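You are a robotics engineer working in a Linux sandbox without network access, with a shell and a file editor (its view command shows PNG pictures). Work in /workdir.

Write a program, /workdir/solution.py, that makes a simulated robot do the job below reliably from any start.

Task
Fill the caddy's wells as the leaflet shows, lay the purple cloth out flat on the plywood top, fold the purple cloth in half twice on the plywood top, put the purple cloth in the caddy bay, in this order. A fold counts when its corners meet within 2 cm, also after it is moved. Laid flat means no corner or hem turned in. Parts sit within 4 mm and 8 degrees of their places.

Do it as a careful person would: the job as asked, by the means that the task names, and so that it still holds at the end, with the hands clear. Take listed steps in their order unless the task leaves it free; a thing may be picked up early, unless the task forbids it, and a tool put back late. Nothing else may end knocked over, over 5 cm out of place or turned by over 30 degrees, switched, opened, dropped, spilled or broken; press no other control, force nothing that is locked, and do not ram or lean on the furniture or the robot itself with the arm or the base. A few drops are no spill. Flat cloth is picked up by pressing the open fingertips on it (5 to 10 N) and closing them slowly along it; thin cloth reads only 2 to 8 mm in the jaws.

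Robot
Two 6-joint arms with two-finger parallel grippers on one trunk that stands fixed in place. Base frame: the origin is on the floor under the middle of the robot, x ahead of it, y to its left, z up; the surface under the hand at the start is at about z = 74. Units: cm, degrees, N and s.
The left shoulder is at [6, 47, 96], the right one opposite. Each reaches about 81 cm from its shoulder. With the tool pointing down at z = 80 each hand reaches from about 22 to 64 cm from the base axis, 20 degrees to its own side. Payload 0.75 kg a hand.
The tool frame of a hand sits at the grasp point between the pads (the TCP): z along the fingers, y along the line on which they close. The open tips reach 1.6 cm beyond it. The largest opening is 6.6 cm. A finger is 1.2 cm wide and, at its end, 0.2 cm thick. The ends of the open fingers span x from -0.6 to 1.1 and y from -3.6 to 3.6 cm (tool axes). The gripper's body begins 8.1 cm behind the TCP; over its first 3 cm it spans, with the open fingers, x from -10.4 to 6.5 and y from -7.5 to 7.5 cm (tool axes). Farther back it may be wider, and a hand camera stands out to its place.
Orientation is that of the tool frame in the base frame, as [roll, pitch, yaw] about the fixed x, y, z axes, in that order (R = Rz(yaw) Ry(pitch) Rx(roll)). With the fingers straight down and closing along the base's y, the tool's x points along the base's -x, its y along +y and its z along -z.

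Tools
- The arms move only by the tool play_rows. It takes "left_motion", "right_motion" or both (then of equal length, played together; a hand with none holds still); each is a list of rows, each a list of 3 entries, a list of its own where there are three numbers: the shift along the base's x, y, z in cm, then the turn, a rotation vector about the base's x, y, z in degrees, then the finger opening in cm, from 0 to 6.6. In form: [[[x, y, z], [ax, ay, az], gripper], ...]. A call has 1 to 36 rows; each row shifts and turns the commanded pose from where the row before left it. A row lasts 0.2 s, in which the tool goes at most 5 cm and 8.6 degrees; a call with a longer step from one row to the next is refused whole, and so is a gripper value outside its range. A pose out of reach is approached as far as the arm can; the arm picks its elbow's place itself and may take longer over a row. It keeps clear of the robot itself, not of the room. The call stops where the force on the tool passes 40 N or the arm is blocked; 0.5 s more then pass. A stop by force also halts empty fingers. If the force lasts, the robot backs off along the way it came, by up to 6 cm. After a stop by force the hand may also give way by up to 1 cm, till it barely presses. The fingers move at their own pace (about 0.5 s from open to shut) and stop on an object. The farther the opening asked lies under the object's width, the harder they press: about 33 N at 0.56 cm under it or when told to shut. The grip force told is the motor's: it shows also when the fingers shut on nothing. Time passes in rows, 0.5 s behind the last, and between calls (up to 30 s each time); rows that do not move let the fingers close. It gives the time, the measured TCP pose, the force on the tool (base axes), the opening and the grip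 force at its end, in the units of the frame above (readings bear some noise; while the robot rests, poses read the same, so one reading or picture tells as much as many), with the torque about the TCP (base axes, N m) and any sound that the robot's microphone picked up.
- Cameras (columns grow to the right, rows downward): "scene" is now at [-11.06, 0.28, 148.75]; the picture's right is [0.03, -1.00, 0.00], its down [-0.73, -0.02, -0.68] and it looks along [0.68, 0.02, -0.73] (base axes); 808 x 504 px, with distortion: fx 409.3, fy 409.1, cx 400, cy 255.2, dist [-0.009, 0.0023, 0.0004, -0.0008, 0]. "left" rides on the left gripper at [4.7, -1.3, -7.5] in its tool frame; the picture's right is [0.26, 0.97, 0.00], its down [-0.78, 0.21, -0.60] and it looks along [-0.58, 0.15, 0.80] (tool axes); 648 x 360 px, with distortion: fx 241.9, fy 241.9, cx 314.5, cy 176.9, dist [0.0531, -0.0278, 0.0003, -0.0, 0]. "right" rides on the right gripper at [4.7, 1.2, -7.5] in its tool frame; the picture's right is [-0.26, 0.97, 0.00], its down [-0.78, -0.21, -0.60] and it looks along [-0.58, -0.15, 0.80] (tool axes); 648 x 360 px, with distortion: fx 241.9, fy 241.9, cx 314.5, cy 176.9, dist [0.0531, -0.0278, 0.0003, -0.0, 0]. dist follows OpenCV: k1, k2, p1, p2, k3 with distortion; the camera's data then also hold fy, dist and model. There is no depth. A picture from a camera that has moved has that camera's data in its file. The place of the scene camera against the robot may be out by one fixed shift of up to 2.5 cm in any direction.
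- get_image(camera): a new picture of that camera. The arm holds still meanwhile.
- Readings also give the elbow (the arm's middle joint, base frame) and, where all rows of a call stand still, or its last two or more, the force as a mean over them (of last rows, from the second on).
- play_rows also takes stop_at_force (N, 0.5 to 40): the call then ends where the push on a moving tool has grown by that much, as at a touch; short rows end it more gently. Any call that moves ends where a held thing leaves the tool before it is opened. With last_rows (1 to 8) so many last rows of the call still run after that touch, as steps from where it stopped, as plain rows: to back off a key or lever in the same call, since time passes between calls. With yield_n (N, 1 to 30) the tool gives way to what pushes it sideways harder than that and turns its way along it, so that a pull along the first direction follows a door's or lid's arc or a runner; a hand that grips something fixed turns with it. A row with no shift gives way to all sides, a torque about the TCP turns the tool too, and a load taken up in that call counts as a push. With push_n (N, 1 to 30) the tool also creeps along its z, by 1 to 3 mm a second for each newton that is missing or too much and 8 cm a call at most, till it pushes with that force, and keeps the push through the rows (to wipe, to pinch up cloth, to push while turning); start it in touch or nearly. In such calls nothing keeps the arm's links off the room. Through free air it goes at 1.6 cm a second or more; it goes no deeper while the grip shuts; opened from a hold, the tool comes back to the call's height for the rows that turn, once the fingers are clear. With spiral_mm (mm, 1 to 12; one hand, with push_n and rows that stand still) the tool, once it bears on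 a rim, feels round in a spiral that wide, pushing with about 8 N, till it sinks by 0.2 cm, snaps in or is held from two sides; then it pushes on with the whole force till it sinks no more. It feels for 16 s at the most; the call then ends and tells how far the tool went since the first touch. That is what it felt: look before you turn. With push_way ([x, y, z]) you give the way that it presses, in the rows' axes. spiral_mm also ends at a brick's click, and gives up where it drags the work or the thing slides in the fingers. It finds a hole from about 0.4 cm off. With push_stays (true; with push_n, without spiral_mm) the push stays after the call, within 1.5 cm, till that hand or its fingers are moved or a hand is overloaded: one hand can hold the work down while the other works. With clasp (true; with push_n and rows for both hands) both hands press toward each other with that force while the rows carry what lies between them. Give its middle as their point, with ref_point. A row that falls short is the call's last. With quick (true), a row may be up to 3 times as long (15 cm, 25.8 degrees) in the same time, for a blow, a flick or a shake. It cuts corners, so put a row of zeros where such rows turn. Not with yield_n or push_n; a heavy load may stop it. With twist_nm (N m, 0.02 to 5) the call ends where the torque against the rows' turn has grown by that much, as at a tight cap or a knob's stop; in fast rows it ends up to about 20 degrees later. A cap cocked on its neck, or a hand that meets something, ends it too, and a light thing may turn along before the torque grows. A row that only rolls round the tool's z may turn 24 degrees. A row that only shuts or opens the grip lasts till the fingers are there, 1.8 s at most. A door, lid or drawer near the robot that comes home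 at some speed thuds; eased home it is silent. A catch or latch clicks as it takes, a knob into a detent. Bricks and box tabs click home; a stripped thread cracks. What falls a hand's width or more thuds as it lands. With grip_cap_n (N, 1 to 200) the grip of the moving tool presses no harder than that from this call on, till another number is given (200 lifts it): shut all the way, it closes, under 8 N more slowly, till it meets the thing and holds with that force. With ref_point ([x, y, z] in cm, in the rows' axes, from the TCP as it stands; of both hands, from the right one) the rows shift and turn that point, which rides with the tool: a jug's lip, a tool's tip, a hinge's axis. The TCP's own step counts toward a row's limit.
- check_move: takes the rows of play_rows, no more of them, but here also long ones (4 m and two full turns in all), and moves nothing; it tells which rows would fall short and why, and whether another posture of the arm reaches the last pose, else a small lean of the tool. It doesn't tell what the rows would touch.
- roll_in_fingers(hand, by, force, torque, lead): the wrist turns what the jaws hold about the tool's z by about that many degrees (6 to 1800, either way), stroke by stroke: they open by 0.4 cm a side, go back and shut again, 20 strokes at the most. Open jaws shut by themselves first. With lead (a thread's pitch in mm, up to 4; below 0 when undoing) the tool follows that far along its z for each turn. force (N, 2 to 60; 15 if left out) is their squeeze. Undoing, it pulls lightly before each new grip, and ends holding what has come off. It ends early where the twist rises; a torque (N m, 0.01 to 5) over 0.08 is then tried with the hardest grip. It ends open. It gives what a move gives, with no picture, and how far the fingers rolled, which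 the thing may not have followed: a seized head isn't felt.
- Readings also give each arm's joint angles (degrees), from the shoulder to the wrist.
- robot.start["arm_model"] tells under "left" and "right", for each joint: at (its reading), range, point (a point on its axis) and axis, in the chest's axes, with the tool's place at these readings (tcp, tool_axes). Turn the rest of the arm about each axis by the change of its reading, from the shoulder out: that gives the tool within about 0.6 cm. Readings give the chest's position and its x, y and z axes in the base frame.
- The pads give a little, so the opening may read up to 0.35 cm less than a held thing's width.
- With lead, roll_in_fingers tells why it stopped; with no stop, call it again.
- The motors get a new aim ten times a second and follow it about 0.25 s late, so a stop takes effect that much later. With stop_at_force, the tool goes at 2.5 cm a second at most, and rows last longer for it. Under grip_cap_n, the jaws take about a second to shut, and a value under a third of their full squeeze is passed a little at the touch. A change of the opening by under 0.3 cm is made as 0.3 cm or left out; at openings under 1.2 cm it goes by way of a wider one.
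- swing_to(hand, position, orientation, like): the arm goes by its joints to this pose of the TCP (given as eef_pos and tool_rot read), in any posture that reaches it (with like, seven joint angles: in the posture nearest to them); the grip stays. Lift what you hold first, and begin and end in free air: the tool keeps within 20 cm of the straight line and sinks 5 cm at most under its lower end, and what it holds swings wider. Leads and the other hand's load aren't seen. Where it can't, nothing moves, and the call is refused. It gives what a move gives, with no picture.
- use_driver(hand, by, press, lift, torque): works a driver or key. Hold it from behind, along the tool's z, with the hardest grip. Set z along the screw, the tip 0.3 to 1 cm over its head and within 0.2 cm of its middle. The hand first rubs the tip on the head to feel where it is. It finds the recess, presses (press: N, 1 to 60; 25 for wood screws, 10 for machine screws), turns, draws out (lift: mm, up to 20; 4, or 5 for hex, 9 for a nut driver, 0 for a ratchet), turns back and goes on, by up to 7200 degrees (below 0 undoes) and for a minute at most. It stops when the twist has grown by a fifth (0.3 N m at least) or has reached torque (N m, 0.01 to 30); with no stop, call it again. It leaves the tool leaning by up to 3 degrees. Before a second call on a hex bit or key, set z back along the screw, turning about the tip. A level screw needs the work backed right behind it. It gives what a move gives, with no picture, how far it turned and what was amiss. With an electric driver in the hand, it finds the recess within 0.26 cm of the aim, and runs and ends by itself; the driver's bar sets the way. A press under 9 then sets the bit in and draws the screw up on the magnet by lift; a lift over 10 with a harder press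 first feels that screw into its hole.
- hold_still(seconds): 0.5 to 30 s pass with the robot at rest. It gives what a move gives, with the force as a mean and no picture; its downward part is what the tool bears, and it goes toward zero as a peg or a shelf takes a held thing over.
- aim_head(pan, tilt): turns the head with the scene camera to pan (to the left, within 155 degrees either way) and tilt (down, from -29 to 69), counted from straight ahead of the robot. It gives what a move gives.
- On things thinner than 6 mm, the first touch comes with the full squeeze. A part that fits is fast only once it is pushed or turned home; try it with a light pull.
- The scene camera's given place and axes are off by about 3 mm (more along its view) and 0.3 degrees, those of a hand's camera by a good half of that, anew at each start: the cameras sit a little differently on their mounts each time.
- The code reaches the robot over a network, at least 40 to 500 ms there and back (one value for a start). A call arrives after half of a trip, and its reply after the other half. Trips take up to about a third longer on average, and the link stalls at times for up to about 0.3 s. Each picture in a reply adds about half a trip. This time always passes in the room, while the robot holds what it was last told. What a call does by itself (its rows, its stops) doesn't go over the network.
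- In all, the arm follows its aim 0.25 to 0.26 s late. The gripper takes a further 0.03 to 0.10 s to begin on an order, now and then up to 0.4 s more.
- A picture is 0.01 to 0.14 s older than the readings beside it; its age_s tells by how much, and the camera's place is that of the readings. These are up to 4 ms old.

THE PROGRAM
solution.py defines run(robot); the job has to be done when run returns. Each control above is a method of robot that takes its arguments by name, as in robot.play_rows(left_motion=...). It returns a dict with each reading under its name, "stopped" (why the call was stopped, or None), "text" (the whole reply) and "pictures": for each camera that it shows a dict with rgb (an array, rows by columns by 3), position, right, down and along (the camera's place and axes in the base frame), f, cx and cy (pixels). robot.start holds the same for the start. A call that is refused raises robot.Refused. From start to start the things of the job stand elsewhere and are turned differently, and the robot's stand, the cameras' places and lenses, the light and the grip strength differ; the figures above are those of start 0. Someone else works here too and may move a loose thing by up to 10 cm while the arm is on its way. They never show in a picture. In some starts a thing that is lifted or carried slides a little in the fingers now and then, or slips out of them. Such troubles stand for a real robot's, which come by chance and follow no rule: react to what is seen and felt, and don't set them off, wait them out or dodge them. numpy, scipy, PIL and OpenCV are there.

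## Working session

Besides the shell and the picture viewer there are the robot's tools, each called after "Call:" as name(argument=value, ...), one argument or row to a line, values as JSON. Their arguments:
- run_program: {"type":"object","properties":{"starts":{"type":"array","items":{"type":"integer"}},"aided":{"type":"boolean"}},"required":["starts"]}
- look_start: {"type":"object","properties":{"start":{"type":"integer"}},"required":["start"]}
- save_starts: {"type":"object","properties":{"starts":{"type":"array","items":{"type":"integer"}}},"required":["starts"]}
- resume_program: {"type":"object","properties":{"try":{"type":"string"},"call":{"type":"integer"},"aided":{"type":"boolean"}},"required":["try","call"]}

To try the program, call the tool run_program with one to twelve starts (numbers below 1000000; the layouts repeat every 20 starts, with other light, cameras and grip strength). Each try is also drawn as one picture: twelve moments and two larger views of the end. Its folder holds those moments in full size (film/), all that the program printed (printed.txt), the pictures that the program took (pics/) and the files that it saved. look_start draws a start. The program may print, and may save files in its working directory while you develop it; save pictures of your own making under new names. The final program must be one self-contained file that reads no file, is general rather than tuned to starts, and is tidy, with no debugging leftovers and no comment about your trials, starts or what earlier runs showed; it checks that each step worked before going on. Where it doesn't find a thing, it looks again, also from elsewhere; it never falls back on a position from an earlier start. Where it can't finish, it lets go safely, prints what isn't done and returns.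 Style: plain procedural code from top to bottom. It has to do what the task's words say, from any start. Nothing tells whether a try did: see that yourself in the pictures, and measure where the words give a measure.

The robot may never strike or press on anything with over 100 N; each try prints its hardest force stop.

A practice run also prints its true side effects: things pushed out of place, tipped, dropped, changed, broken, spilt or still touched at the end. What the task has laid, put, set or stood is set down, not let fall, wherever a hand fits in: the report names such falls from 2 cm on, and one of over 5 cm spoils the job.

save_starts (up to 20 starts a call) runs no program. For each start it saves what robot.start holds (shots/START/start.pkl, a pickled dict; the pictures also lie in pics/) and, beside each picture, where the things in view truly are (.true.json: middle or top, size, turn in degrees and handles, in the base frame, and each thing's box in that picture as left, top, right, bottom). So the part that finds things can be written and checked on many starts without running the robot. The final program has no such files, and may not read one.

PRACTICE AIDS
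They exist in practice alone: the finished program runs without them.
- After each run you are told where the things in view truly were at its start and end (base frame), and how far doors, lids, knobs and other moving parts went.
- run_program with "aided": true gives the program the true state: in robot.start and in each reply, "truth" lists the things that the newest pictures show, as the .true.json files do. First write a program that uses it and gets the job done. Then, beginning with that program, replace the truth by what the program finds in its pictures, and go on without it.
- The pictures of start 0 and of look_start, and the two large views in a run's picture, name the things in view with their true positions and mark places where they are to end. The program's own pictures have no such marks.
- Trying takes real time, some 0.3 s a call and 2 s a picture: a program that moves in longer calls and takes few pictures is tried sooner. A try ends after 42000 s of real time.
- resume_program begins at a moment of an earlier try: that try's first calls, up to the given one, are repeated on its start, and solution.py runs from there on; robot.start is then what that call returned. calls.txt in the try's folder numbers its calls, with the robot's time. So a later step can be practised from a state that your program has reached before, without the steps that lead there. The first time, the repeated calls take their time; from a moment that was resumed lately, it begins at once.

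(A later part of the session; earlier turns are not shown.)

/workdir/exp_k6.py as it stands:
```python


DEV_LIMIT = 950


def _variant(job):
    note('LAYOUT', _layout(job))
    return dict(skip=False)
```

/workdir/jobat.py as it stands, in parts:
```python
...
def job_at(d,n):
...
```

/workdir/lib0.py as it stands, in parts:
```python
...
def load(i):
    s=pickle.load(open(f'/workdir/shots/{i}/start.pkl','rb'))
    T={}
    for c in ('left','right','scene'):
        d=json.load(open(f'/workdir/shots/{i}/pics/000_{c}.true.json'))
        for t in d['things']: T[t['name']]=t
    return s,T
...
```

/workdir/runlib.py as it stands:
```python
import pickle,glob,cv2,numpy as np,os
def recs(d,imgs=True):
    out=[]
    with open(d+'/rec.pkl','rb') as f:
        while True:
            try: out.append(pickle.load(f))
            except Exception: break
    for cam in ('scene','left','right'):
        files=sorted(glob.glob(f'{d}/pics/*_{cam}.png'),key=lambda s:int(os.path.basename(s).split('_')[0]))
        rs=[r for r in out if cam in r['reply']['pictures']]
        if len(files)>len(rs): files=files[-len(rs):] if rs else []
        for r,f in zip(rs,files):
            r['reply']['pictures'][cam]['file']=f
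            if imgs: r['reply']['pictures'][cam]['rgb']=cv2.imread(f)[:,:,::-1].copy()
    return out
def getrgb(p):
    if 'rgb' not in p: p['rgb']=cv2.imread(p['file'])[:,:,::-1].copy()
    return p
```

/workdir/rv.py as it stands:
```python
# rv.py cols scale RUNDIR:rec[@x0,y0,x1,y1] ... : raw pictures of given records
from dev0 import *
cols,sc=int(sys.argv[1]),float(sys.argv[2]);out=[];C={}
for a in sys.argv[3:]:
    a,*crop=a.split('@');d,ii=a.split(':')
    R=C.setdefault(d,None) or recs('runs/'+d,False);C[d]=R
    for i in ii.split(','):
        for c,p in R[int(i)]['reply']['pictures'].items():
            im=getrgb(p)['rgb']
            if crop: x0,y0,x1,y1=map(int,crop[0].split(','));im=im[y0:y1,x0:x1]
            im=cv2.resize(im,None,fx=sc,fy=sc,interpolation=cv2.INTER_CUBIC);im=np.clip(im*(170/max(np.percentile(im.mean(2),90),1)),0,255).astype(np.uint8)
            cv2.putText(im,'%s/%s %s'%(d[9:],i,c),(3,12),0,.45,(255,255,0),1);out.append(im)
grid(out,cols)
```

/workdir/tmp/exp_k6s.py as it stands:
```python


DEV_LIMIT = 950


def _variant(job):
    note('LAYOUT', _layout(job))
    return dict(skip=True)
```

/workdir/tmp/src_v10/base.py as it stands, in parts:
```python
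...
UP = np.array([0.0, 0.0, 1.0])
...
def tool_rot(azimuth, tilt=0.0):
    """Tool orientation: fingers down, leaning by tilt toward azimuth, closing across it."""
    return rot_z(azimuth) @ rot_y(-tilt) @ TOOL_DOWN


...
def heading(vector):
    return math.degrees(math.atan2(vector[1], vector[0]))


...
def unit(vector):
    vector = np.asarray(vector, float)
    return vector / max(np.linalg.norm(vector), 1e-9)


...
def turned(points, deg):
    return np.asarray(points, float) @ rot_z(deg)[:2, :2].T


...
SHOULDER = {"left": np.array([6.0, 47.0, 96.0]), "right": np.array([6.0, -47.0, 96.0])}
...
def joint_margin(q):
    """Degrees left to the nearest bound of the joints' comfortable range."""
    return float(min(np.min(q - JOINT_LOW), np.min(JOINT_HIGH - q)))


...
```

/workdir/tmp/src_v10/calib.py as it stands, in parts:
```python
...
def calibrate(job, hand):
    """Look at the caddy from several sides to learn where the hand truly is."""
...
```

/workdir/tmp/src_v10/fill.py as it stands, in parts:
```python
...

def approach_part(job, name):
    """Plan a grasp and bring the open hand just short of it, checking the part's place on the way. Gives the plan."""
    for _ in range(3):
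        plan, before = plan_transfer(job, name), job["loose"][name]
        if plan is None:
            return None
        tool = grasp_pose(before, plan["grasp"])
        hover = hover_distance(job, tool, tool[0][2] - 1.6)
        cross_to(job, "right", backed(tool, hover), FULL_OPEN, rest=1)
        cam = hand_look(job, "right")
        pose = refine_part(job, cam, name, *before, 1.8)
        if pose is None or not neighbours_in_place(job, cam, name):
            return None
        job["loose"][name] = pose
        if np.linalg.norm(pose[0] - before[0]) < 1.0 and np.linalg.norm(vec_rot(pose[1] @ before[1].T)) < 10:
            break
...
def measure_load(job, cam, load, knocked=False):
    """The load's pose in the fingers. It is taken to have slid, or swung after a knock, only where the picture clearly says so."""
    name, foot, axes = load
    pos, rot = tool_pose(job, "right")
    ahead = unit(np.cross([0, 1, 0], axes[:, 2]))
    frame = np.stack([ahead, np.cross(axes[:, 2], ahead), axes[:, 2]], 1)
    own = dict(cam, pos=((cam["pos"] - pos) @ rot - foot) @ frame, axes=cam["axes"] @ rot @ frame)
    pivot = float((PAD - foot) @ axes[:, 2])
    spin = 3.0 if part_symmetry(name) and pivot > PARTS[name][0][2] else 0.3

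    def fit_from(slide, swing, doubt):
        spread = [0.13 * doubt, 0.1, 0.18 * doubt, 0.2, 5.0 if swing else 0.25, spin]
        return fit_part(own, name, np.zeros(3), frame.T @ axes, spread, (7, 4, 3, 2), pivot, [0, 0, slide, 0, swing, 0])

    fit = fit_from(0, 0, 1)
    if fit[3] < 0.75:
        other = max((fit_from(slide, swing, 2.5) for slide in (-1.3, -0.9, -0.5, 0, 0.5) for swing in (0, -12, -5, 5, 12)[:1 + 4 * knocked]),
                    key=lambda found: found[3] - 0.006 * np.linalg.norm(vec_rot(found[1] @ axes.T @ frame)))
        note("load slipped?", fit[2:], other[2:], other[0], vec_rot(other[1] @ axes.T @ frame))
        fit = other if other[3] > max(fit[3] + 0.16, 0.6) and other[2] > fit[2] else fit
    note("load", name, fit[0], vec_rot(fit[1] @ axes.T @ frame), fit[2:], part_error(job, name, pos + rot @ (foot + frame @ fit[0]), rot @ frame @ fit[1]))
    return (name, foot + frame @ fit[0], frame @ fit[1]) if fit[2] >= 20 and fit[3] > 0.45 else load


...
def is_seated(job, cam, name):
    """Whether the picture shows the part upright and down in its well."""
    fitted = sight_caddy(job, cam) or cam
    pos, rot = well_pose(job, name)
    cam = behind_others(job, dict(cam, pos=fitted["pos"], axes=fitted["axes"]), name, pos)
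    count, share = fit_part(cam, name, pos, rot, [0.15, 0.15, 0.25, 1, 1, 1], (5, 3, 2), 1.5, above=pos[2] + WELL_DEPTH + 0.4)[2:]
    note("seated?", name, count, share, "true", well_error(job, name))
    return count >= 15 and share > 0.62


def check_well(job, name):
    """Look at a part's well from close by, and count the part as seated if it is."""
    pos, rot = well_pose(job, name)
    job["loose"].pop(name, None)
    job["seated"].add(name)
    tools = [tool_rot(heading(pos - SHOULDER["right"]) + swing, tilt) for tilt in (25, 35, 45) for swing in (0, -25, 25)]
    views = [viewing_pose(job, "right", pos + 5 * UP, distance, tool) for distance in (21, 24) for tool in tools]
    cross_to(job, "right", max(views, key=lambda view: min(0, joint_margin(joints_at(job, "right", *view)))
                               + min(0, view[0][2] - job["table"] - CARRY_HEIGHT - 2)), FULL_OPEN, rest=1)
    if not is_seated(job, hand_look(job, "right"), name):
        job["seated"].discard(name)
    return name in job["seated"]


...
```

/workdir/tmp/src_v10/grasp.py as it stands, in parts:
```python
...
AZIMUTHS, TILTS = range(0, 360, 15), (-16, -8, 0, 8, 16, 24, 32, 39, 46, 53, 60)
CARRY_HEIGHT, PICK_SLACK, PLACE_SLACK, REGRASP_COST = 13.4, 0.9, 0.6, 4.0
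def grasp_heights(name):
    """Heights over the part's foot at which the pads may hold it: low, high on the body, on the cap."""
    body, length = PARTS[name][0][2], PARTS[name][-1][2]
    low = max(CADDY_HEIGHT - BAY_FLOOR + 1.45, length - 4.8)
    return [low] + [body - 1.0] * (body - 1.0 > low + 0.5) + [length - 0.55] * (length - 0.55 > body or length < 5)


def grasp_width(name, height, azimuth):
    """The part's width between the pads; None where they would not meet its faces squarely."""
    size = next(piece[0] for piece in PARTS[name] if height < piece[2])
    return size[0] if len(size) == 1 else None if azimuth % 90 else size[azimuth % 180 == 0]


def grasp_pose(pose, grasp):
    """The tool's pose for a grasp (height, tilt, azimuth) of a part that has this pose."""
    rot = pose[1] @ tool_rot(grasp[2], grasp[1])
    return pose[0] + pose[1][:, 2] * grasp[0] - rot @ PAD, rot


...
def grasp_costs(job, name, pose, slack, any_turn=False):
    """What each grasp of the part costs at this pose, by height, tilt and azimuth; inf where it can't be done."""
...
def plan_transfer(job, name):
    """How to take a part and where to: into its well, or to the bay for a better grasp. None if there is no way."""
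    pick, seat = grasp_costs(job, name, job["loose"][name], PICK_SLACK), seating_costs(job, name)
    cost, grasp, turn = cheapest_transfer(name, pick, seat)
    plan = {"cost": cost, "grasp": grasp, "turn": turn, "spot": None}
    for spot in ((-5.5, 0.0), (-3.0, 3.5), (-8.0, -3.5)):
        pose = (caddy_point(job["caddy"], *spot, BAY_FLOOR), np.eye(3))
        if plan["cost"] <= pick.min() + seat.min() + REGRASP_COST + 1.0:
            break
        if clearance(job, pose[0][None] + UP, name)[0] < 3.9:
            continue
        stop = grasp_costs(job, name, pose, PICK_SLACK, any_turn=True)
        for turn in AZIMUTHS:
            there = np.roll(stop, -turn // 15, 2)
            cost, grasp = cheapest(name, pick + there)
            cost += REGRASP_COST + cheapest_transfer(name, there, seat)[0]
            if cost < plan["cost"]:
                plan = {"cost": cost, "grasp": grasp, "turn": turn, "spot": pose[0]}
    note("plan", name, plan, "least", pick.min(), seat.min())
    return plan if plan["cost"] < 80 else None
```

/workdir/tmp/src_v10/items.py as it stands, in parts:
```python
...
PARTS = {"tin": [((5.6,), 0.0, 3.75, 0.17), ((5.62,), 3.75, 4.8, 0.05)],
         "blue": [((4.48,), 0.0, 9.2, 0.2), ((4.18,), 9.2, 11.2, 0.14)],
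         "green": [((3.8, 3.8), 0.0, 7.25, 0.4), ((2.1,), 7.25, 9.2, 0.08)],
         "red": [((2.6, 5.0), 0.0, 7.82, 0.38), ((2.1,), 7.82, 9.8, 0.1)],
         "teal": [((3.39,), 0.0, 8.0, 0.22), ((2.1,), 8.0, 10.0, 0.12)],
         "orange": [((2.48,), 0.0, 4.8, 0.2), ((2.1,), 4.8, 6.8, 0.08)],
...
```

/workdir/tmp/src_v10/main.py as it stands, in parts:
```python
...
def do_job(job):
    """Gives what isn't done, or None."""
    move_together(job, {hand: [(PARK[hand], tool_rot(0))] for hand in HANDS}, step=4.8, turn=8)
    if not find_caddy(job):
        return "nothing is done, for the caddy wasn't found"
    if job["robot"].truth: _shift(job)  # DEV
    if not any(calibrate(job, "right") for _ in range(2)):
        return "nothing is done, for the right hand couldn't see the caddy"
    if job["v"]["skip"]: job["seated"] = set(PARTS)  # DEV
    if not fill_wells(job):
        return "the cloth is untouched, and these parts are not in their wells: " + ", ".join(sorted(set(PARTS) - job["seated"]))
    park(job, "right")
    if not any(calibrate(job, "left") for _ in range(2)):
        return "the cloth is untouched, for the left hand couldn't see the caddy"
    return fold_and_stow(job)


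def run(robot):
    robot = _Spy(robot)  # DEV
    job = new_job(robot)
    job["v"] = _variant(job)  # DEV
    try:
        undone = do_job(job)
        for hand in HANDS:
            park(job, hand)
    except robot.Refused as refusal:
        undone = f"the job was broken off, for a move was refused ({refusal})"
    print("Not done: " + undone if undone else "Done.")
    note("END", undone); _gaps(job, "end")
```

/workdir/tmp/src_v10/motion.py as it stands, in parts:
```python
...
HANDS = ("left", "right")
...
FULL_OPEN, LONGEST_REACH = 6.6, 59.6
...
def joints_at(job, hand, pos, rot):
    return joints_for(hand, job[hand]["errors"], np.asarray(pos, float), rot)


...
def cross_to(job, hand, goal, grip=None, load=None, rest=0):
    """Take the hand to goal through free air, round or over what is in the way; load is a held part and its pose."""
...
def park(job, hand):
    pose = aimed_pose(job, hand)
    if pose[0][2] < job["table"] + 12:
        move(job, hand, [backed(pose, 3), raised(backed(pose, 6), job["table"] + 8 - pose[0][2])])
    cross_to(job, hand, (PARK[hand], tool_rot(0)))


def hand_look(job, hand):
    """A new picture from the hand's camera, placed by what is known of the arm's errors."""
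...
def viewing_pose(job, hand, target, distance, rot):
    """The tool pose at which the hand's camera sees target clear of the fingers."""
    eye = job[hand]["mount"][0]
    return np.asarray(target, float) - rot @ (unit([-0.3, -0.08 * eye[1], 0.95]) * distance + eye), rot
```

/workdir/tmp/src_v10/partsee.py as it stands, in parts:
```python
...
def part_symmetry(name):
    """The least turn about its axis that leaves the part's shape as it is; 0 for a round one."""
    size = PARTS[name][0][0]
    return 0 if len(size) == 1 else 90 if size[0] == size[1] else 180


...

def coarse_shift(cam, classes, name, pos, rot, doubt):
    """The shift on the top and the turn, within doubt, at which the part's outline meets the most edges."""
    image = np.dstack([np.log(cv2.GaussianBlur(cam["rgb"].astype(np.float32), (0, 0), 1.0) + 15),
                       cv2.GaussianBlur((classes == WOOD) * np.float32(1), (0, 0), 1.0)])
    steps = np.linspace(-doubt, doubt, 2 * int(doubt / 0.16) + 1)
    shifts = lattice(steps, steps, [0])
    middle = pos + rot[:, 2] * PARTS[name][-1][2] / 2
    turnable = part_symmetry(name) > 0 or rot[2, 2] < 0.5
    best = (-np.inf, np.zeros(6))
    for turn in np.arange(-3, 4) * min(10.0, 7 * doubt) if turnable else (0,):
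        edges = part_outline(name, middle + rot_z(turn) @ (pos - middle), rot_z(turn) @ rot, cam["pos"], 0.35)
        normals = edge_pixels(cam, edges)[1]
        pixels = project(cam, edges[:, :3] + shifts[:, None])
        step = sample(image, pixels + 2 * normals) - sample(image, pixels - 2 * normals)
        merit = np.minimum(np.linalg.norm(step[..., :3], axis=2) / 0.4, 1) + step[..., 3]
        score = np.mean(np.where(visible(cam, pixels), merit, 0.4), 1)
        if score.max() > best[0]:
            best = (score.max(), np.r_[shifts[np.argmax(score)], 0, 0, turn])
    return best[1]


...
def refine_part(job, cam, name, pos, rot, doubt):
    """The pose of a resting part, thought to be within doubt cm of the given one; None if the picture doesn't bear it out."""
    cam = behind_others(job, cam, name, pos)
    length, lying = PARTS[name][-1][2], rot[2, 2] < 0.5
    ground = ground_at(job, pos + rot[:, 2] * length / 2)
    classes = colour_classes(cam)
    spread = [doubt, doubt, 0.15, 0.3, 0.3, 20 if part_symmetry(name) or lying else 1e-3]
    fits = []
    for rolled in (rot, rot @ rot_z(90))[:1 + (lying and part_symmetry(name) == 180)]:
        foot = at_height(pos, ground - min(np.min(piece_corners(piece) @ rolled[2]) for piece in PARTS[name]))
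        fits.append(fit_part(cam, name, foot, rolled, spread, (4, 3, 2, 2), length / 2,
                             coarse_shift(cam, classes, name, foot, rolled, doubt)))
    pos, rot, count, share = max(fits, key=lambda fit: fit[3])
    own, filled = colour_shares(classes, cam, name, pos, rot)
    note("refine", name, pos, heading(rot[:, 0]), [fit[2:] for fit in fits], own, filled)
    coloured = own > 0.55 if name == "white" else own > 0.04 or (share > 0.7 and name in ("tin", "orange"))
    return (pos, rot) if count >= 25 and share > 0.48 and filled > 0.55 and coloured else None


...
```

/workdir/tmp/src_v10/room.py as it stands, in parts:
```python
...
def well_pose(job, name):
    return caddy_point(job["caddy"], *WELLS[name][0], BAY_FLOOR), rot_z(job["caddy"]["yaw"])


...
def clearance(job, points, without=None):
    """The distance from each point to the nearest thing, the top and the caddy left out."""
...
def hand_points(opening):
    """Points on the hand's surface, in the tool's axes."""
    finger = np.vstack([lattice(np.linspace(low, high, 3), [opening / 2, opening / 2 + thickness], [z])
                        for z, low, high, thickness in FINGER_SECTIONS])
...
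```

```bash
cd /workdir && python3 - <<'EOF'
import re
def sub(f,a,b):
    s=open(f).read();assert s.count(a)==1,(f,a,s.count(a));open(f,'w').write(s.replace(a,b))
sub('src/partsee.py','def coarse_shift(cam, classes, name, pos, rot, doubt):','def coarse_shift(cam, classes, name, pos, rot, doubt, turnable):')
sub('src/partsee.py','    turnable = part_symmetry(name) > 0 or rot[2, 2] < 0.5\n','')
sub('src/partsee.py','''    """The pose of a resting part, thought to be within doubt cm of the given one; None if the picture doesn't bear it out."""''','''    """The pose of a resting part, thought to be within doubt cm of the given one; None if the picture doesn't bear it out.

    A low view doesn't tell how a standing part is turned."""''')
sub('src/partsee.py','''    spread = [doubt, doubt, 0.15, 0.3, 0.3, 20 if part_symmetry(name) or lying else 1e-3]
''','''    turnable = lying or (part_symmetry(name) > 0 and unit(cam["pos"] - pos - PARTS[name][0][2] * UP)[2] > 0.47)
    spread = [doubt, doubt, 0.15, 0.3, 0.3, 20 if turnable else 1e-3]
''')
sub('src/partsee.py','coarse_shift(cam, classes, name, foot, rolled, doubt)))','coarse_shift(cam, classes, name, foot, rolled, doubt, turnable)))')
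sub('src/grasp.py','''    return [low] + [body - 1.0] * (body - 1.0 > low + 0.5) + [length - 0.55] * (length - 0.55 > body or length < 5)''','''    cap = length - (0.3 if part_symmetry(name) else 0.55)
    return [low] + [body - 1.0] * (body - 1.0 > low + 0.5) + [cap] * (cap > body or length < 5)''')
sub('src/fill.py','''    spin = 3.0 if part_symmetry(name) and pivot > PARTS[name][0][2] else 0.3''','''    spin = 3.0 if part_symmetry(name) and pivot > PARTS[name][0][2] and axes[2, 2] < -0.9 else 0.3''')
sub('src/fill.py','''def approach_part(job, name):
    """Plan a grasp and bring the open hand just short of it, checking the part's place on the way. Gives the plan."""
    for _ in range(3):
        plan, before = plan_transfer(job, name), job["loose"][name]
        if plan is None:
            return None
        tool = grasp_pose(before, plan["grasp"])
''','''def look_down_at(job, pos, tilts):
    """The right hand's picture of a part that stands at pos, taken from over all parts at the first of these tilts that is in reach."""
    tools = [tool_rot(heading(pos - SHOULDER["right"]) + swing, tilt) for tilt in tilts for swing in (0, -25, 25)]
    views = [viewing_pose(job, "right", pos + 5 * UP, distance, tool) for distance in (21, 24) for tool in tools]
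    cross_to(job, "right", max(views, key=lambda view: min(0, joint_margin(joints_at(job, "right", *view)))
                               + min(0, view[0][2] - job["table"] - CARRY_HEIGHT - 2) + min(0, view[0][0] - 24)), FULL_OPEN, rest=1)
    return hand_look(job, "right")


def checked_plan(job, name):
    """A plan for the part, or None; if the hand is to come too low to see how the part is turned, it looks from above first."""
    plan, pose = plan_transfer(job, name), job["loose"][name]
    if plan and part_symmetry(name) and grasp_pose(pose, plan["grasp"])[1][2, 2] > -0.75:
        pose = refine_part(job, look_down_at(job, pose[0], (10, 20, 30)), name, *pose, 1.8)
        if pose is None:
            return None
        job["loose"][name] = pose
        plan = plan_transfer(job, name)
    return plan


def approach_part(job, name):
    """Plan a grasp and bring the open hand just short of it, checking the part's place on the way. Gives the plan."""
    for _ in range(3):
        plan = checked_plan(job, name)
        if plan is None:
            return None
        before = job["loose"][name]
        tool = grasp_pose(before, plan["grasp"])
''')
sub('src/fill.py','''    pos, rot = well_pose(job, name)
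    job["loose"].pop(name, None)
    job["seated"].add(name)
    tools = [tool_rot(heading(pos - SHOULDER["right"]) + swing, tilt) for tilt in (25, 35, 45) for swing in (0, -25, 25)]
    views = [viewing_pose(job, "right", pos + 5 * UP, distance, tool) for distance in (21, 24) for tool in tools]
    cross_to(job, "right", max(views, key=lambda view: min(0, joint_margin(joints_at(job, "right", *view)))
                               + min(0, view[0][2] - job["table"] - CARRY_HEIGHT - 2)), FULL_OPEN, rest=1)
    if not is_seated(job, hand_look(job, "right"), name):''','''    job["loose"].pop(name, None)
    job["seated"].add(name)
    if not is_seated(job, look_down_at(job, well_pose(job, name)[0], (25, 35, 45)), name):''')
sub('src/main.py','''    if not any(calibrate(job, "right") for _ in range(2)):
        return "nothing is done, for the right hand couldn't see the caddy"
''','''    for hand in HANDS:
        if not any(calibrate(job, hand) for _ in range(2)):
            return f"nothing is done, for the {hand} hand couldn't see the caddy"
        park(job, hand)
''')
sub('src/main.py','''    if not any(calibrate(job, "left") for _ in range(2)):
        return "the cloth is untouched, for the left hand couldn't see the caddy"
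''','')
EOF
cat src/room.py; grep -n "coarse_shift\|refine_part" src/*.py; grep -E "plan white|approached white|closed|STOP" runs/035_start67/log.txt | tail -8 | cut -c1-200
```

```text
# ------------------------------------------- the top and what stands on it

LEAFLET_HEIGHT, LEAFLET_LEAN = 26.0, 23.0
PLATFORM = ((-40.0, -80.0, 0.0), (20.0, 80.0, 83.0))


def beside_caddy(job):
    """Points of the top that lie to both sides of the caddy."""
    local = lattice(np.arange(-8, 17), np.r_[-28:-12, 13:29], [0])
    return job["caddy"]["pos"] + local @ rot_z(job["caddy"]["yaw"]).T


def largest_patch(mask):
    count, labels, stats, _ = cv2.connectedComponentsWithStats(mask.astype(np.uint8))
    return labels == 1 + np.argmax(stats[1:, cv2.CC_STAT_AREA]) if count > 1 else labels > 0


def caddy_mask(job, cam):
    mask = np.zeros(cam["rgb"].shape[:2], np.uint8)
    corners = lattice([-1, 1], [-1, 1], [0, 1]) * [*CADDY_HALF, CADDY_HEIGHT]
    blot(mask, cam, job["caddy"]["pos"] + corners @ rot_z(job["caddy"]["yaw"]).T, 2)
    return mask > 0


def find_top(job, cam):
    """The corners of the visible top, anticlockwise, and the two ends of the leaflet's foot."""
    cell, first = 0.5, np.array([10.0, -90.0])
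    classes = colour_classes(cam)
    classes[caddy_mask(job, cam)] = UNSEEN
    pixels = top_view(cam, classes, (first[0], 120), (first[1], 100), job["table"], cell)[2]
    classes = cv2.remap(classes, pixels, None, cv2.INTER_NEAREST, borderValue=UNSEEN)
    wood = cv2.morphologyEx((classes == WOOD).astype(np.uint8), cv2.MORPH_OPEN, np.ones((9, 9)))
    count, labels, stats, _ = cv2.connectedComponentsWithStats(wood)
    areas = stats[:, cv2.CC_STAT_AREA] * (np.arange(count) > 0)
    if areas.max() * cell ** 2 < 1000:
        return False
    hull = cv2.approxPolyDP(cv2.convexHull(np.argwhere((areas > 0.15 * areas.max())[labels]).astype(np.int32)), 2.0, True)[:, 0]
    job["top"] = first + cell * hull
    covered = cv2.fillConvexPoly(np.zeros_like(wood), hull[:, ::-1], 1) & (1 - wood) & ~np.isin(classes, (UNSEEN, PURPLE))
    sheet = largest_patch(cv2.morphologyEx(covered, cv2.MORPH_OPEN, np.ones((5, 23))))
    columns = np.flatnonzero(sheet.any(0))
    rows = np.argmax(sheet[:, columns], 0)
    clear = (classes[rows - 2, columns] == WOOD) & np.isin(classes[rows + 2, columns], (GREY, PALE))
    job["leaflet"] = None
    if sheet.sum() * cell ** 2 > 200 and clear.sum() > 12:
        far = int(np.percentile(np.argwhere(sheet)[:, 0], 85))
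        sides = [at_height(first + cell * np.array([far, column]), job["table"]) for column in np.flatnonzero(sheet[far])[[0, -1]]]
        job["leaflet"] = leaflet_foot(cam, first + cell * np.c_[rows, columns][clear], sides)
    return True


def leaflet_foot(cam, points, sides):
    """The ends of the leaflet's foot, from points on it and from where its two sides cover the top."""
    agreeing = [np.abs(turned(points - point, -yaw)[:, 0]) < 0.6 for point in points[::2] for yaw in range(-40, 41, 2)]
    points = points[max(agreeing, key=np.sum)]
    middle = at_height(points.mean(0), sides[0][2])
    along = unit([np.polyfit(points[:, 1], points[:, 0], 1)[0], 1, 0])
    normal = np.cross(along, UP) - UP * math.tan(math.radians(LEAFLET_LEAN))
    hits = [cam["pos"] + (side - cam["pos"]) * (normal @ (middle - cam["pos"])) / (normal @ (side - cam["pos"])) for side in sides]
    return np.array([middle + along * (along @ (hit - middle)) for hit in hits])[:, :2]


def inside_top(job, points):
    """How far inside the top's edges the points lie."""
    sides = np.roll(job["top"], -1, 0) - job["top"]
    inward = turned(sides / np.linalg.norm(sides, axis=1, keepdims=True), 90)
    return np.min(points[..., :2] @ inward.T - np.sum(inward * job["top"], 1), axis=-1)


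def near_edge(job):
    """The x of the top's near edge. The picture adds its front face to it, or hides it; but it lies before the caddy."""
    return min(job["top"][:, 0].min() + 2.5, job["caddy"]["pos"][0] - CADDY_HALF[0] - 3.5)


def left_edge(job, x):
    """The y of the top's left edge at x, as the head sees it."""
    ys = np.arange(job["caddy"]["pos"][1], job["top"][:, 1].max() + 1, 0.05)
    return ys[inside_top(job, np.c_[np.full(len(ys), x), ys]) > -0.3].max()


def leaflet_distance(job, points):
    """Distance to the leaflet, which leans back from its foot."""
    if job["leaflet"] is None:
        return np.full(points.shape[:-1], np.inf)
    right, left = job["leaflet"]
    local = (points - at_height(right, job["table"])) @ rot_z(heading(left - right) - 90)
    local[..., 0] -= np.clip(local[..., 2], 0, LEAFLET_HEIGHT) * math.tan(math.radians(LEAFLET_LEAN))
    return box_distance(local, (0, -0.5, -5), (22, np.linalg.norm(left - right) + 0.5, LEAFLET_HEIGHT))


def caddy_local(job, points):
    return (points - job["caddy"]["pos"]) @ rot_z(job["caddy"]["yaw"])


def bay_distance(local):
    return box_distance(local, (WALL - CADDY_HALF[0], WALL - CADDY_HALF[1], BAY_FLOOR), (BAY_END, CADDY_HALF[1] - WALL, 50))


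def caddy_distance(job, points):
    local = caddy_local(job, points)
    return np.maximum(box_distance(local, (-CADDY_HALF[0], -CADDY_HALF[1], -5), (*CADDY_HALF, CADDY_HEIGHT)),
                      -bay_distance(local))


def well_pose(job, name):
    return caddy_point(job["caddy"], *WELLS[name][0], BAY_FLOOR), rot_z(job["caddy"]["yaw"])


def part_poses(job, without=None):
    """Where each part that is known stands or lies."""
    poses = job["loose"] | {name: well_pose(job, name) for name in job["seated"]}
    return {name: pose for name, pose in poses.items() if name != without}


def part_distance(name, pos, rot, points):
    local = (points - pos) @ rot
    return np.min([piece_distance(piece, local) for piece in PARTS[name]], 0)


def clearance(job, points, without=None):
    """The distance from each point to the nearest thing, the top and the caddy left out."""
    points = np.asarray(points, np.float32)
    least = np.minimum(leaflet_distance(job, points) - 0.7, box_distance(points, *PLATFORM) - 0.5)
    for name, (pos, rot) in part_poses(job, without).items():
        middle = pos + rot[:, 2] * PARTS[name][-1][2] / 2
        near = np.sum((points - middle.astype(np.float32)) ** 2, -1) < 10.0 ** 2
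        least[near] = np.minimum(least[near], part_distance(name, pos, rot, points[near]))
    return np.minimum(least, 4.0)


def ground_clearance(job, points):
    return np.minimum(points[..., 2] - job["table"], caddy_distance(job, points))


# A finger at several depths along the tool's z: the span of its x, and its thickness.
FINGER_SECTIONS = [(1.6, 0.1, 1.1, 0.25), (0.6, -0.3, 1.3, 0.55), (-0.5, -0.6, 1.5, 0.9), (-1.7, -0.6, 1.8, 1.3),
                   (-3.0, -0.6, 2.1, 1.75), (-4.5, -0.6, 2.7, 2.3), (-6.3, -1.2, 2.9, 2.7)]
BODY_POINTS = np.vstack([
    lattice([-3, 0, 3], np.linspace(-7.5, 7.5, 9), [-8.1]), lattice([-3, 3], [-7.5, -4, 4, 7.5], [-11]),
    lattice([-3.5, 3.5], [-3.5, 0, 3.5], [-15, -20]),
    *[lattice([x], [-2.6, 0, 2.6], [z]) for x, z in ((3.7, -7.6), (5.6, -6.4), (6.6, -8.3), (6.0, -10.5))],
    *[lattice([x], [-2.8, 0, 2.8], [z]) for x, z in ((-5.5, -9), (-8, -8.5), (-10.4, -9.3), (-13, -11), (-16, -12.5), (-16, -15))]])


@functools.lru_cache(maxsize=64)
def hand_points(opening):
    """Points on the hand's surface, in the tool's axes."""
    finger = np.vstack([lattice(np.linspace(low, high, 3), [opening / 2, opening / 2 + thickness], [z])
                        for z, low, high, thickness in FINGER_SECTIONS])
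    return np.vstack([finger, finger * [1, -1, 1], BODY_POINTS])
src/fill.py:77:            found = refine_part(job, cam, other, *pose, 1.2)
src/fill.py:97:        pose = refine_part(job, look_down_at(job, pose[0], (10, 20, 30)), name, *pose, 1.8)
src/fill.py:116:        pose = refine_part(job, cam, name, *before, 1.8)
src/fill.py:129:        pose = refine_part(job, hand_look(job, "right"), name, *pose, 0.7)
src/partsee.py:120:def coarse_shift(cam, classes, name, pos, rot, doubt, turnable):
src/partsee.py:149:def refine_part(job, cam, name, pos, rot, doubt):
src/partsee.py:163:                             coarse_shift(cam, classes, name, foot, rolled, doubt, turnable)))
[65 102 368] closed 1.98 2.1
[79 124 466] closed 3.63 3.8
[98 154 603] closed 4.93 5.0
[119 186 761] closed 3.19 3.39
[150 232 989] plan white {'cost': 78.4677070596904, 'grasp': (4.8, 32, 0), 'turn': 0, 'spot': None} least 75.37 2.58
[154 242 1016] approached white ([-0.09, -0.03, 0.18], 0, 1)
[156 245 1024] closed 2.09 2.2
[186 290 1224] closed 2.35 2.48
```

```bash
cd /workdir && grep -h "\] plan" runs/024_start*/log.txt runs/023_start*/log.txt runs/035*/log.txt | grep -E "'cost': [1-9][0-9]" | cut -c1-150; cat > t73.py <<'EOF'
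from dev0 import *
import jobat
job,truth,call=jobat.job_at('035_start67',150);pickle.dump(job,open('tmp/job67w.pkl','wb'))
pose=job['loose']['white'];print(job['loose'],truth['spare bulb case'])
C=grasp_costs(job,'white',pose,PICK_SLACK)
for k in np.argsort(C.ravel())[:8]:
    i=np.unravel_index(k,C.shape);g=(grasp_heights('white')[i[0]],TILTS[i[1]],AZIMUTHS[i[2]]);tool=grasp_pose(pose,g)
    w=grasp_width('white',g[0],g[2]);P=tool[0]+hand_points(w+1.8)@tool[1].T
    c=clearance(job,P,'white');print(g,C[i].round(1),'clear',c.min().round(2),P[np.argmin(c)].round(1),hand_points(w+1.8)[np.argmin(c)],'az',heading(-tool[1][:,0]))
EOF
python3 t73.py; python3 rv.py 2 1.0 035_start67:152,154,0
```

```text
[84 148 534] plan red {'cost': 11.168642522509696, 'grasp': (9.25, 39, 255), 'turn': 180, 'spot': None} least 0.03 9.76
[98 176 622] plan red {'cost': 11.692693125457913, 'grasp': (9.25, 53, 255), 'turn': 180, 'spot': None} least 1.21 9.76
[105 191 665] plan red {'cost': 11.692693125457913, 'grasp': (9.25, 53, 255), 'turn': 180, 'spot': None} least 1.21 9.76
[80 153 543] plan red {'cost': 10.856567706967104, 'grasp': (9.25, 0, 345), 'turn': 75, 'spot': array([40.07560625, -5.62286301, 74.4       ])} least 
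[82 160 567] plan red {'cost': 10.875611272167482, 'grasp': (9.25, 0, 30), 'turn': 15, 'spot': array([40.07560625, -5.62286301, 74.4       ])} least 0
[52 90 329] plan tin {'cost': 10.254485352118866, 'grasp': (4.25, 53, 30), 'turn': 0, 'spot': None} least 5.97 4.29
[64 114 400] plan tin {'cost': 10.606101008692614, 'grasp': (4.25, 53, 30), 'turn': 0, 'spot': None} least 6.23 4.37
[76 136 467] plan tin {'cost': 10.311504176683641, 'grasp': (4.25, 53, 30), 'turn': 0, 'spot': None} least 5.97 4.34
[88 159 534] plan tin {'cost': 10.681333565394526, 'grasp': (4.25, 53, 30), 'turn': 0, 'spot': None} least 6.36 4.32
[1316 1743 7352] plan orange {'cost': 18.20463611124532, 'grasp': (4.05, 60, 0), 'turn': 345, 'spot': None} least 14.02 1.91
[71 121 415] plan tin {'cost': 11.184438117817228, 'grasp': (4.25, 53, 15), 'turn': 45, 'spot': None} least 6.72 3.28
[86 145 486] plan tin {'cost': 11.168634765017389, 'grasp': (4.25, 53, 15), 'turn': 45, 'spot': None} least 6.72 3.27
[52 87 323] plan tin {'cost': 10.194244372025981, 'grasp': (4.25, 53, 30), 'turn': 0, 'spot': None} least 6.25 3.95
[66 112 397] plan tin {'cost': 10.47029191495112, 'grasp': (4.25, 53, 30), 'turn': 0, 'spot': None} least 6.52 3.95
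[97 160 567] plan tin {'cost': 10.506726857355753, 'grasp': (4.25, 53, 30), 'turn': 0, 'spot': None} least 6.52 3.98
[111 184 635] plan tin {'cost': 10.530229756967568, 'grasp': (4.25, 53, 30), 'turn': 0, 'spot': None} least 6.52 4.01
[69 136 476] plan tin {'cost': 12.10907002544851, 'grasp': (4.25, 53, 30), 'turn': 15, 'spot': None} least 7.7 4.41
[83 168 566] plan tin {'cost': 12.0956393453876, 'grasp': (4.25, 53, 30), 'turn': 15, 'spot': None} least 7.7 4.39
[98 202 661] plan tin {'cost': 12.122927057010681, 'grasp': (4.25, 53, 30), 'turn': 15, 'spot': None} least 7.7 4.42
[112 234 748] plan tin {'cost': 12.13233637514236, 'grasp': (4.25, 53, 30), 'turn': 15, 'spot': None} least 7.7 4.43
[346 679 2248] plan red {'cost': 11.706767972751289, 'grasp': (9.25, 53, 255), 'turn': 180, 'spot': None} least 1.03 4.07
[369 728 2421] plan red {'cost': 11.71566205273004, 'grasp': (9.25, 53, 255), 'turn': 180, 'spot': None} least 1.0 4.07
[390 771 2597] plan red {'cost': 11.685768479654396, 'grasp': (9.25, 53, 255), 'turn': 180, 'spot': None} least 1.0 4.07
[411 814 2761] plan red {'cost': 11.649450202282008, 'grasp': (9.25, 53, 255), 'turn': 180, 'spot': None} least 1.09 4.07
[431 854 2914] plan red {'cost': 11.592099051792676, 'grasp': (9.25, 53, 255), 'turn': 180, 'spot': None} least 1.33 4.07
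[71 106 390] plan tin {'cost': 10.53042830701244, 'grasp': (4.25, 53, 30), 'turn': 0, 'spot': None} least 6.64 3.89
[103 160 567] plan tin {'cost': 10.355735194657594, 'grasp': (4.25, 53, 30), 'turn': 0, 'spot': None} least 6.36 4.0
[143 221 779] plan tin {'cost': 10.93745219990419, 'grasp': (4.25, 53, 30), 'turn': 0, 'spot': None} least 6.64 4.3
[176 274 966] plan tin {'cost': 12.98818650158027, 'grasp': (4.25, 53, 45), 'turn': 345, 'spot': None} least 8.56 4.43
[674 1200 4212] plan red {'cost': 636.2319729468398, 'grasp': (9.25, 60, 270), 'turn': 240, 'spot': array([30.66631699, -4.26085307, 74.4       ])} le
[683 1220 4276] plan red {'cost': 636.2320843317059, 'grasp': (9.25, 60, 270), 'turn': 240, 'spot': array([30.67348361, -4.26286593, 74.4       ])} le
[82 145 534] plan tin {'cost': 10.449709219106829, 'grasp': (4.25, 53, 30), 'turn': 0, 'spot': None} least 6.3 4.15
[97 174 617] plan tin {'cost': 10.732611140370704, 'grasp': (4.25, 53, 30), 'turn': 0, 'spot': None} least 6.57 4.16
[111 202 699] plan tin {'cost': 10.699929881743756, 'grasp': (4.25, 53, 30), 'turn': 0, 'spot': None} least 6.57 4.13
[80 150 555] plan red {'cost': 11.177019457550761, 'grasp': (9.25, 39, 255), 'turn': 180, 'spot': None} least 0.04 9.76
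[123 226 936] plan red {'cost': 11.173996068718882, 'grasp': (9.25, 39, 255), 'turn': 180, 'spot': None} least 0.04 9.76
[167 302 1269] plan red {'cost': 11.166010354116047, 'grasp': (9.25, 39, 255), 'turn': 180, 'spot': None} least 0.01 9.76
[169 304 1281] plan red {'cost': 11.20658681185358, 'grasp': (9.25, 39, 255), 'turn': 180, 'spot': None} least 0.03 9.76
[212 379 1621] plan red {'cost': 11.206581580530287, 'grasp': (9.25, 39, 255), 'turn': 180, 'spot': None} least 0.03 9.76
[254 451 1988] plan red {'cost': 11.196550031946906, 'grasp': (9.25, 39, 255), 'turn': 180, 'spot': None} least 0.0 9.76
[84 133 499] plan red {'cost': 10.931110421441968, 'grasp': (9.25, 0, 30), 'turn': 15, 'spot': array([40.4342231 , -3.33515985, 74.4       ])} least 0
[150 232 989] plan white {'cost': 78.4677070596904, 'grasp': (4.8, 32, 0), 'turn': 0, 'spot': None} least 75.37 2.58
{'orange': (array([ 35.75, -30.25,  74.  ]), array([[ 1., -0.,  0.],
       [ 0.,  1.,  0.],
       [ 0.,  0.,  1.]])), 'white': (array([ 22. , -29.5,  74. ]), array([[-0.87, -0.5 ,  0.  ],
       [ 0.5 , -0.87,  0.  ],
       [ 0.  ,  0.  ,  1.  ]]))} {'name': 'spare bulb case', 'centre': [22.9, -28.9, 76.9], 'size': [2.2, 4.2, 5.8], 'yaw': -113.0, 'tilt': 0, 'foot_top_z': [74.0, 79.8]}
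(4.8, 32, 0) 75.4 clear -0.39 [ 20.1 -31.   78.1] [0.1  2.25 1.6 ] az 150.0
(4.05, 32, 0) 75.4 clear -0.39 [ 20.1 -31.   77.3] [0.1  2.25 1.6 ] az 150.0
(4.8, 24, 0) 80.4 clear -0.43 [ 20.1 -31.7  80.1] [-0.6  2.9 -0.5] az 150.0
(4.05, 24, 0) 80.4 clear -0.43 [ 20.1 -31.7  79.4] [-0.6  2.9 -0.5] az 150.0
(4.8, 39, 0) 84.8 clear -0.46 [ 20.  -31.   78.2] [0.1  2.25 1.6 ] az 150.0
(4.05, 39, 0) 84.8 clear -0.46 [ 20.  -31.   77.4] [0.1  2.25 1.6 ] az 150.0
(4.8, 46, 0) 92.6 clear -0.52 [ 20.  -30.9  78.3] [0.1  2.25 1.6 ] az 150.0
(4.05, 46, 0) 92.6 clear -0.52 [ 20.  -30.9  77.5] [0.1  2.25 1.6 ] az 150.0
```

View /workdir/tmp/a.png

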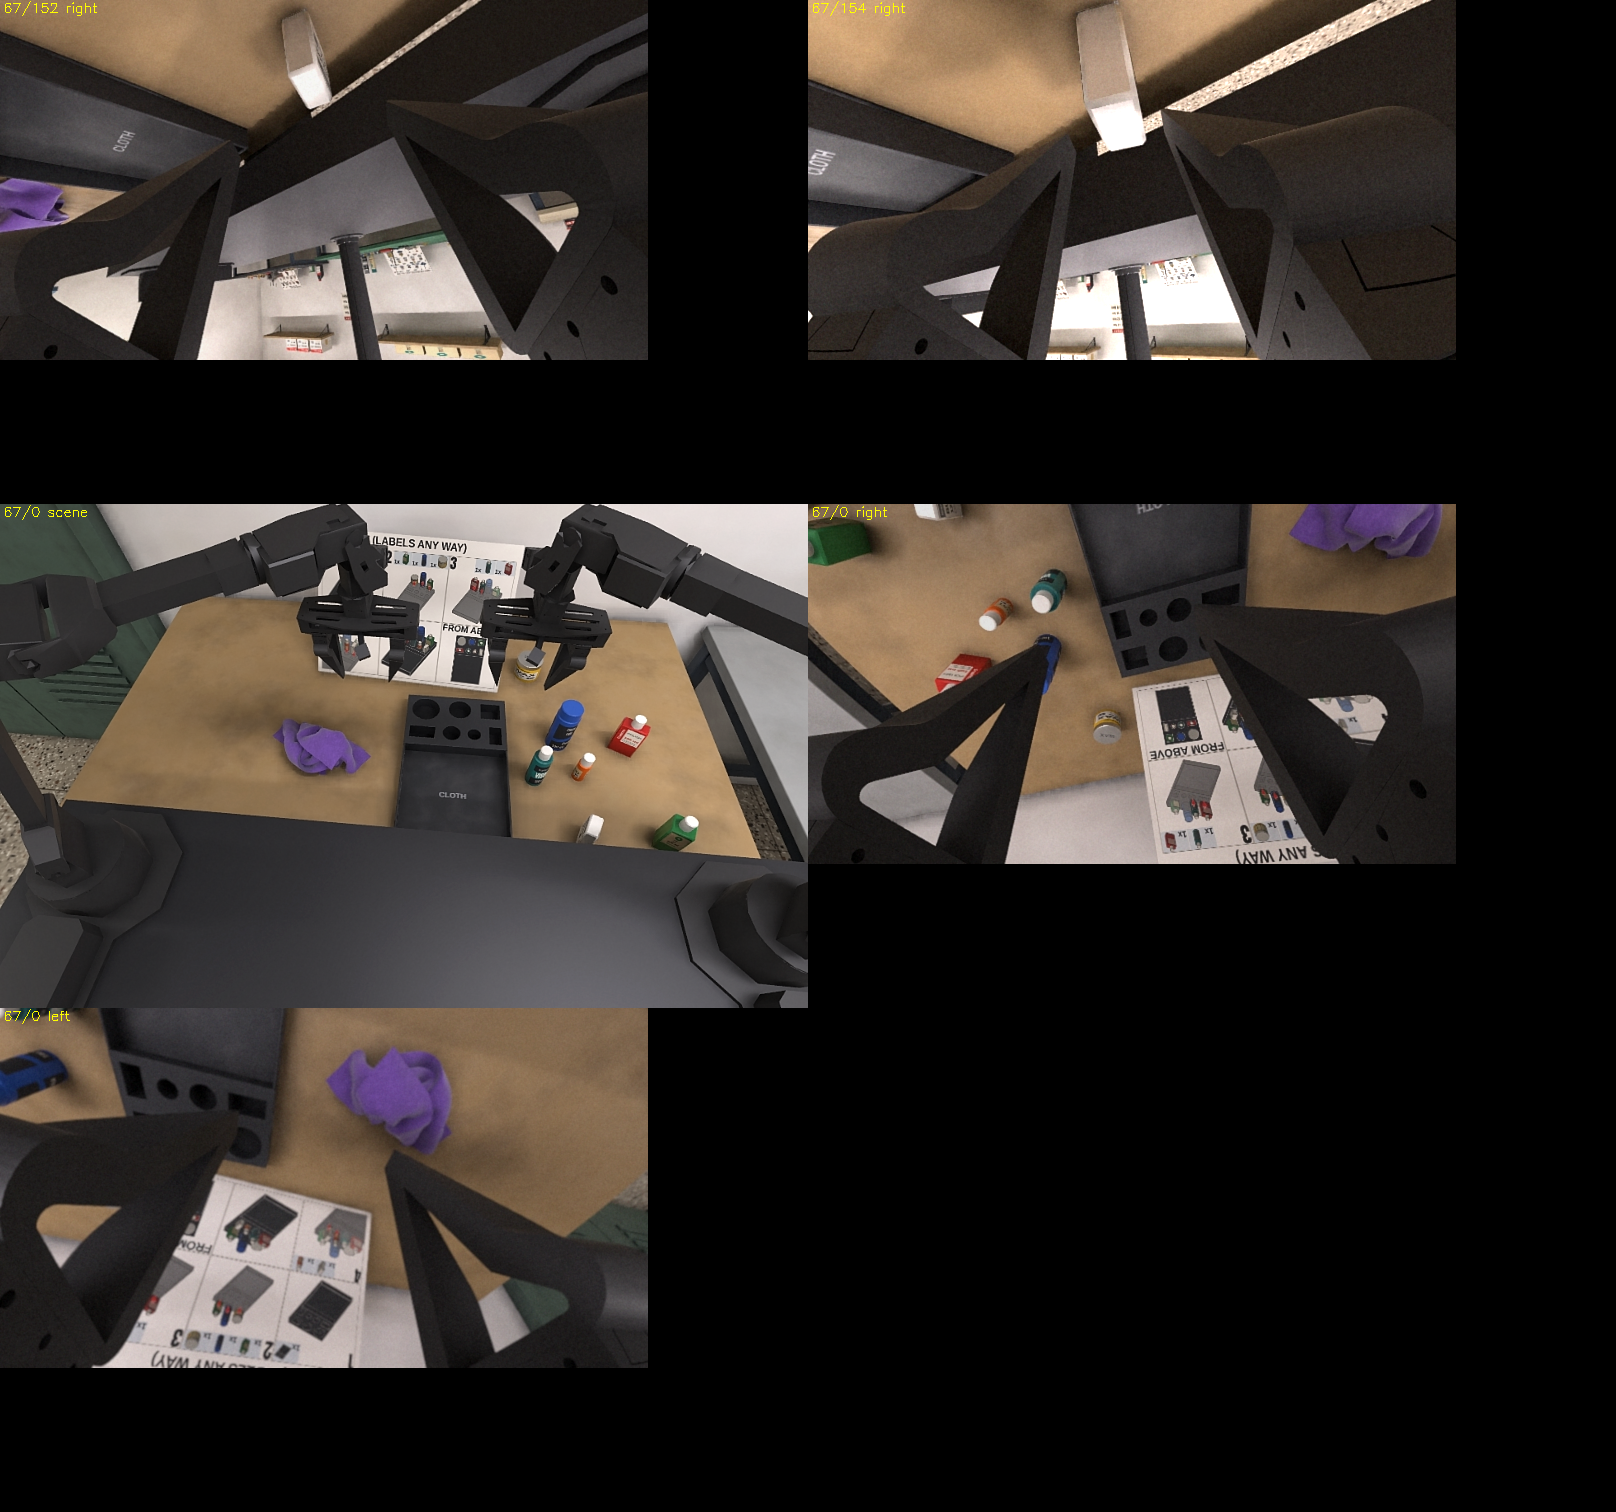

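```bash
cd /workdir && sed -i 's/return plan if plan\["cost"\] < 80 else None/return plan if plan["cost"] < 130 else None/' src/grasp.py && cat > t74.py <<'EOF'
from dev0 import *
job=pickle.load(open('tmp/job67w.pkl','rb'))
def cross_to(job,h,pose,*a,**k): print(pose[0].round(1),round(math.degrees(math.acos(-pose[1][2,2]))),round(joint_margin(joints_at(job,h,*pose)),1))
def hand_look(*a): pass
for p in [(22,-29),(30,-45),(40,-5),(52,-28),(69,-34),(64,-10),(58,-3),(42,2)]: look_down_at(job,np.array([*p,74.]),(10,20,30));look_down_at(job,np.array([*p,74.]),(25,35,45))
D=pickle.load(open('tmp/boxes.pkl','rb'))
for r in [r for r in D if r['kind']=='refine'][:6]:
    j=dict(job,**r['job']);x=refine_part(j,r['cam'],r['name'],*r['args']);print(r['name'],x and x[0]-r['res'][0])
EOF
python3 t74.py; ./mk.sh tmp/exp_k6s.py && python3 fake4.py 4 | tail -3 | cut -c1-100; ./mk.sh exp_k6.py
```

```text
2947 solution.py
slide 10.0 None
Done.
{('left', 'things'): (1.4, [46.0, 11.0, 76.0]), ('left', 'caddy'): (0.5, [38.0, 1.0, 78.0]), ('left'
2947 solution.py
Traceback (most recent call last):
  File "/workdir/t74.py", line 5, in <module>
    for p in [(22,-29),(30,-45),(40,-5),(52,-28),(69,-34),(64,-10),(58,-3),(42,2)]: look_down_at(job,np.array([*p,74.]),(10,20,30));look_down_at(job,np.array([*p,74.]),(25,35,45))
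                                                                                    ~~~~~~~~~~~~^^^^^^^^^^^^^^^^^^^^^^^^^^^^^^^^^^^
  File "fill.py", line 88, in look_down_at
  File "motion.py", line 248, in cross_to
  File "motion.py", line 156, in move
  File "motion.py", line 152, in move_together
  File "motion.py", line 91, in play_together
KeyError: 'robot'
```

```bash
cd /workdir && sed -i 's/^def hand_look(\*a): pass/import dev0;dev0.cross_to=cross_to;dev0.hand_look=lambda *a:0/' t74.py && python3 t74.py
```

```text
[ 20.  -32.3  91. ] 10 19.9
[ 19.2 -35.2  89.6] 25 7.4
[ 26.2 -44.4  91. ] 10 19.8
[ 24.  -41.8  89.6] 25 9.5
[36.9 -7.3 91. ] 10 37.2
[35.  -9.6 89.6] 25 22.9
[ 48.2 -28.6  91. ] 10 44.0
[ 45.4 -29.7  89.6] 25 19.8
[ 63.1 -34.2  90.2] 20 24.5
[ 62.2 -34.4  89.6] 25 29.5
[ 58.6 -12.3  90.2] 20 1.0
[ 57.8 -12.8  89.6] 25 19.4
[53.  -6.  90.2] 20 7.7
[52.2 -6.6 89.6] 25 21.6
[39.  -0.5 91. ] 10 19.1
[37.2 -2.9 89.6] 25 30.2
red [-0.03  0.09  0.04]
green [0. 0. 0.]
red [-0.32  0.17  0.13]
green [0. 0. 0.]
green [0. 0. 0.]
red [0. 0. 0.]
```

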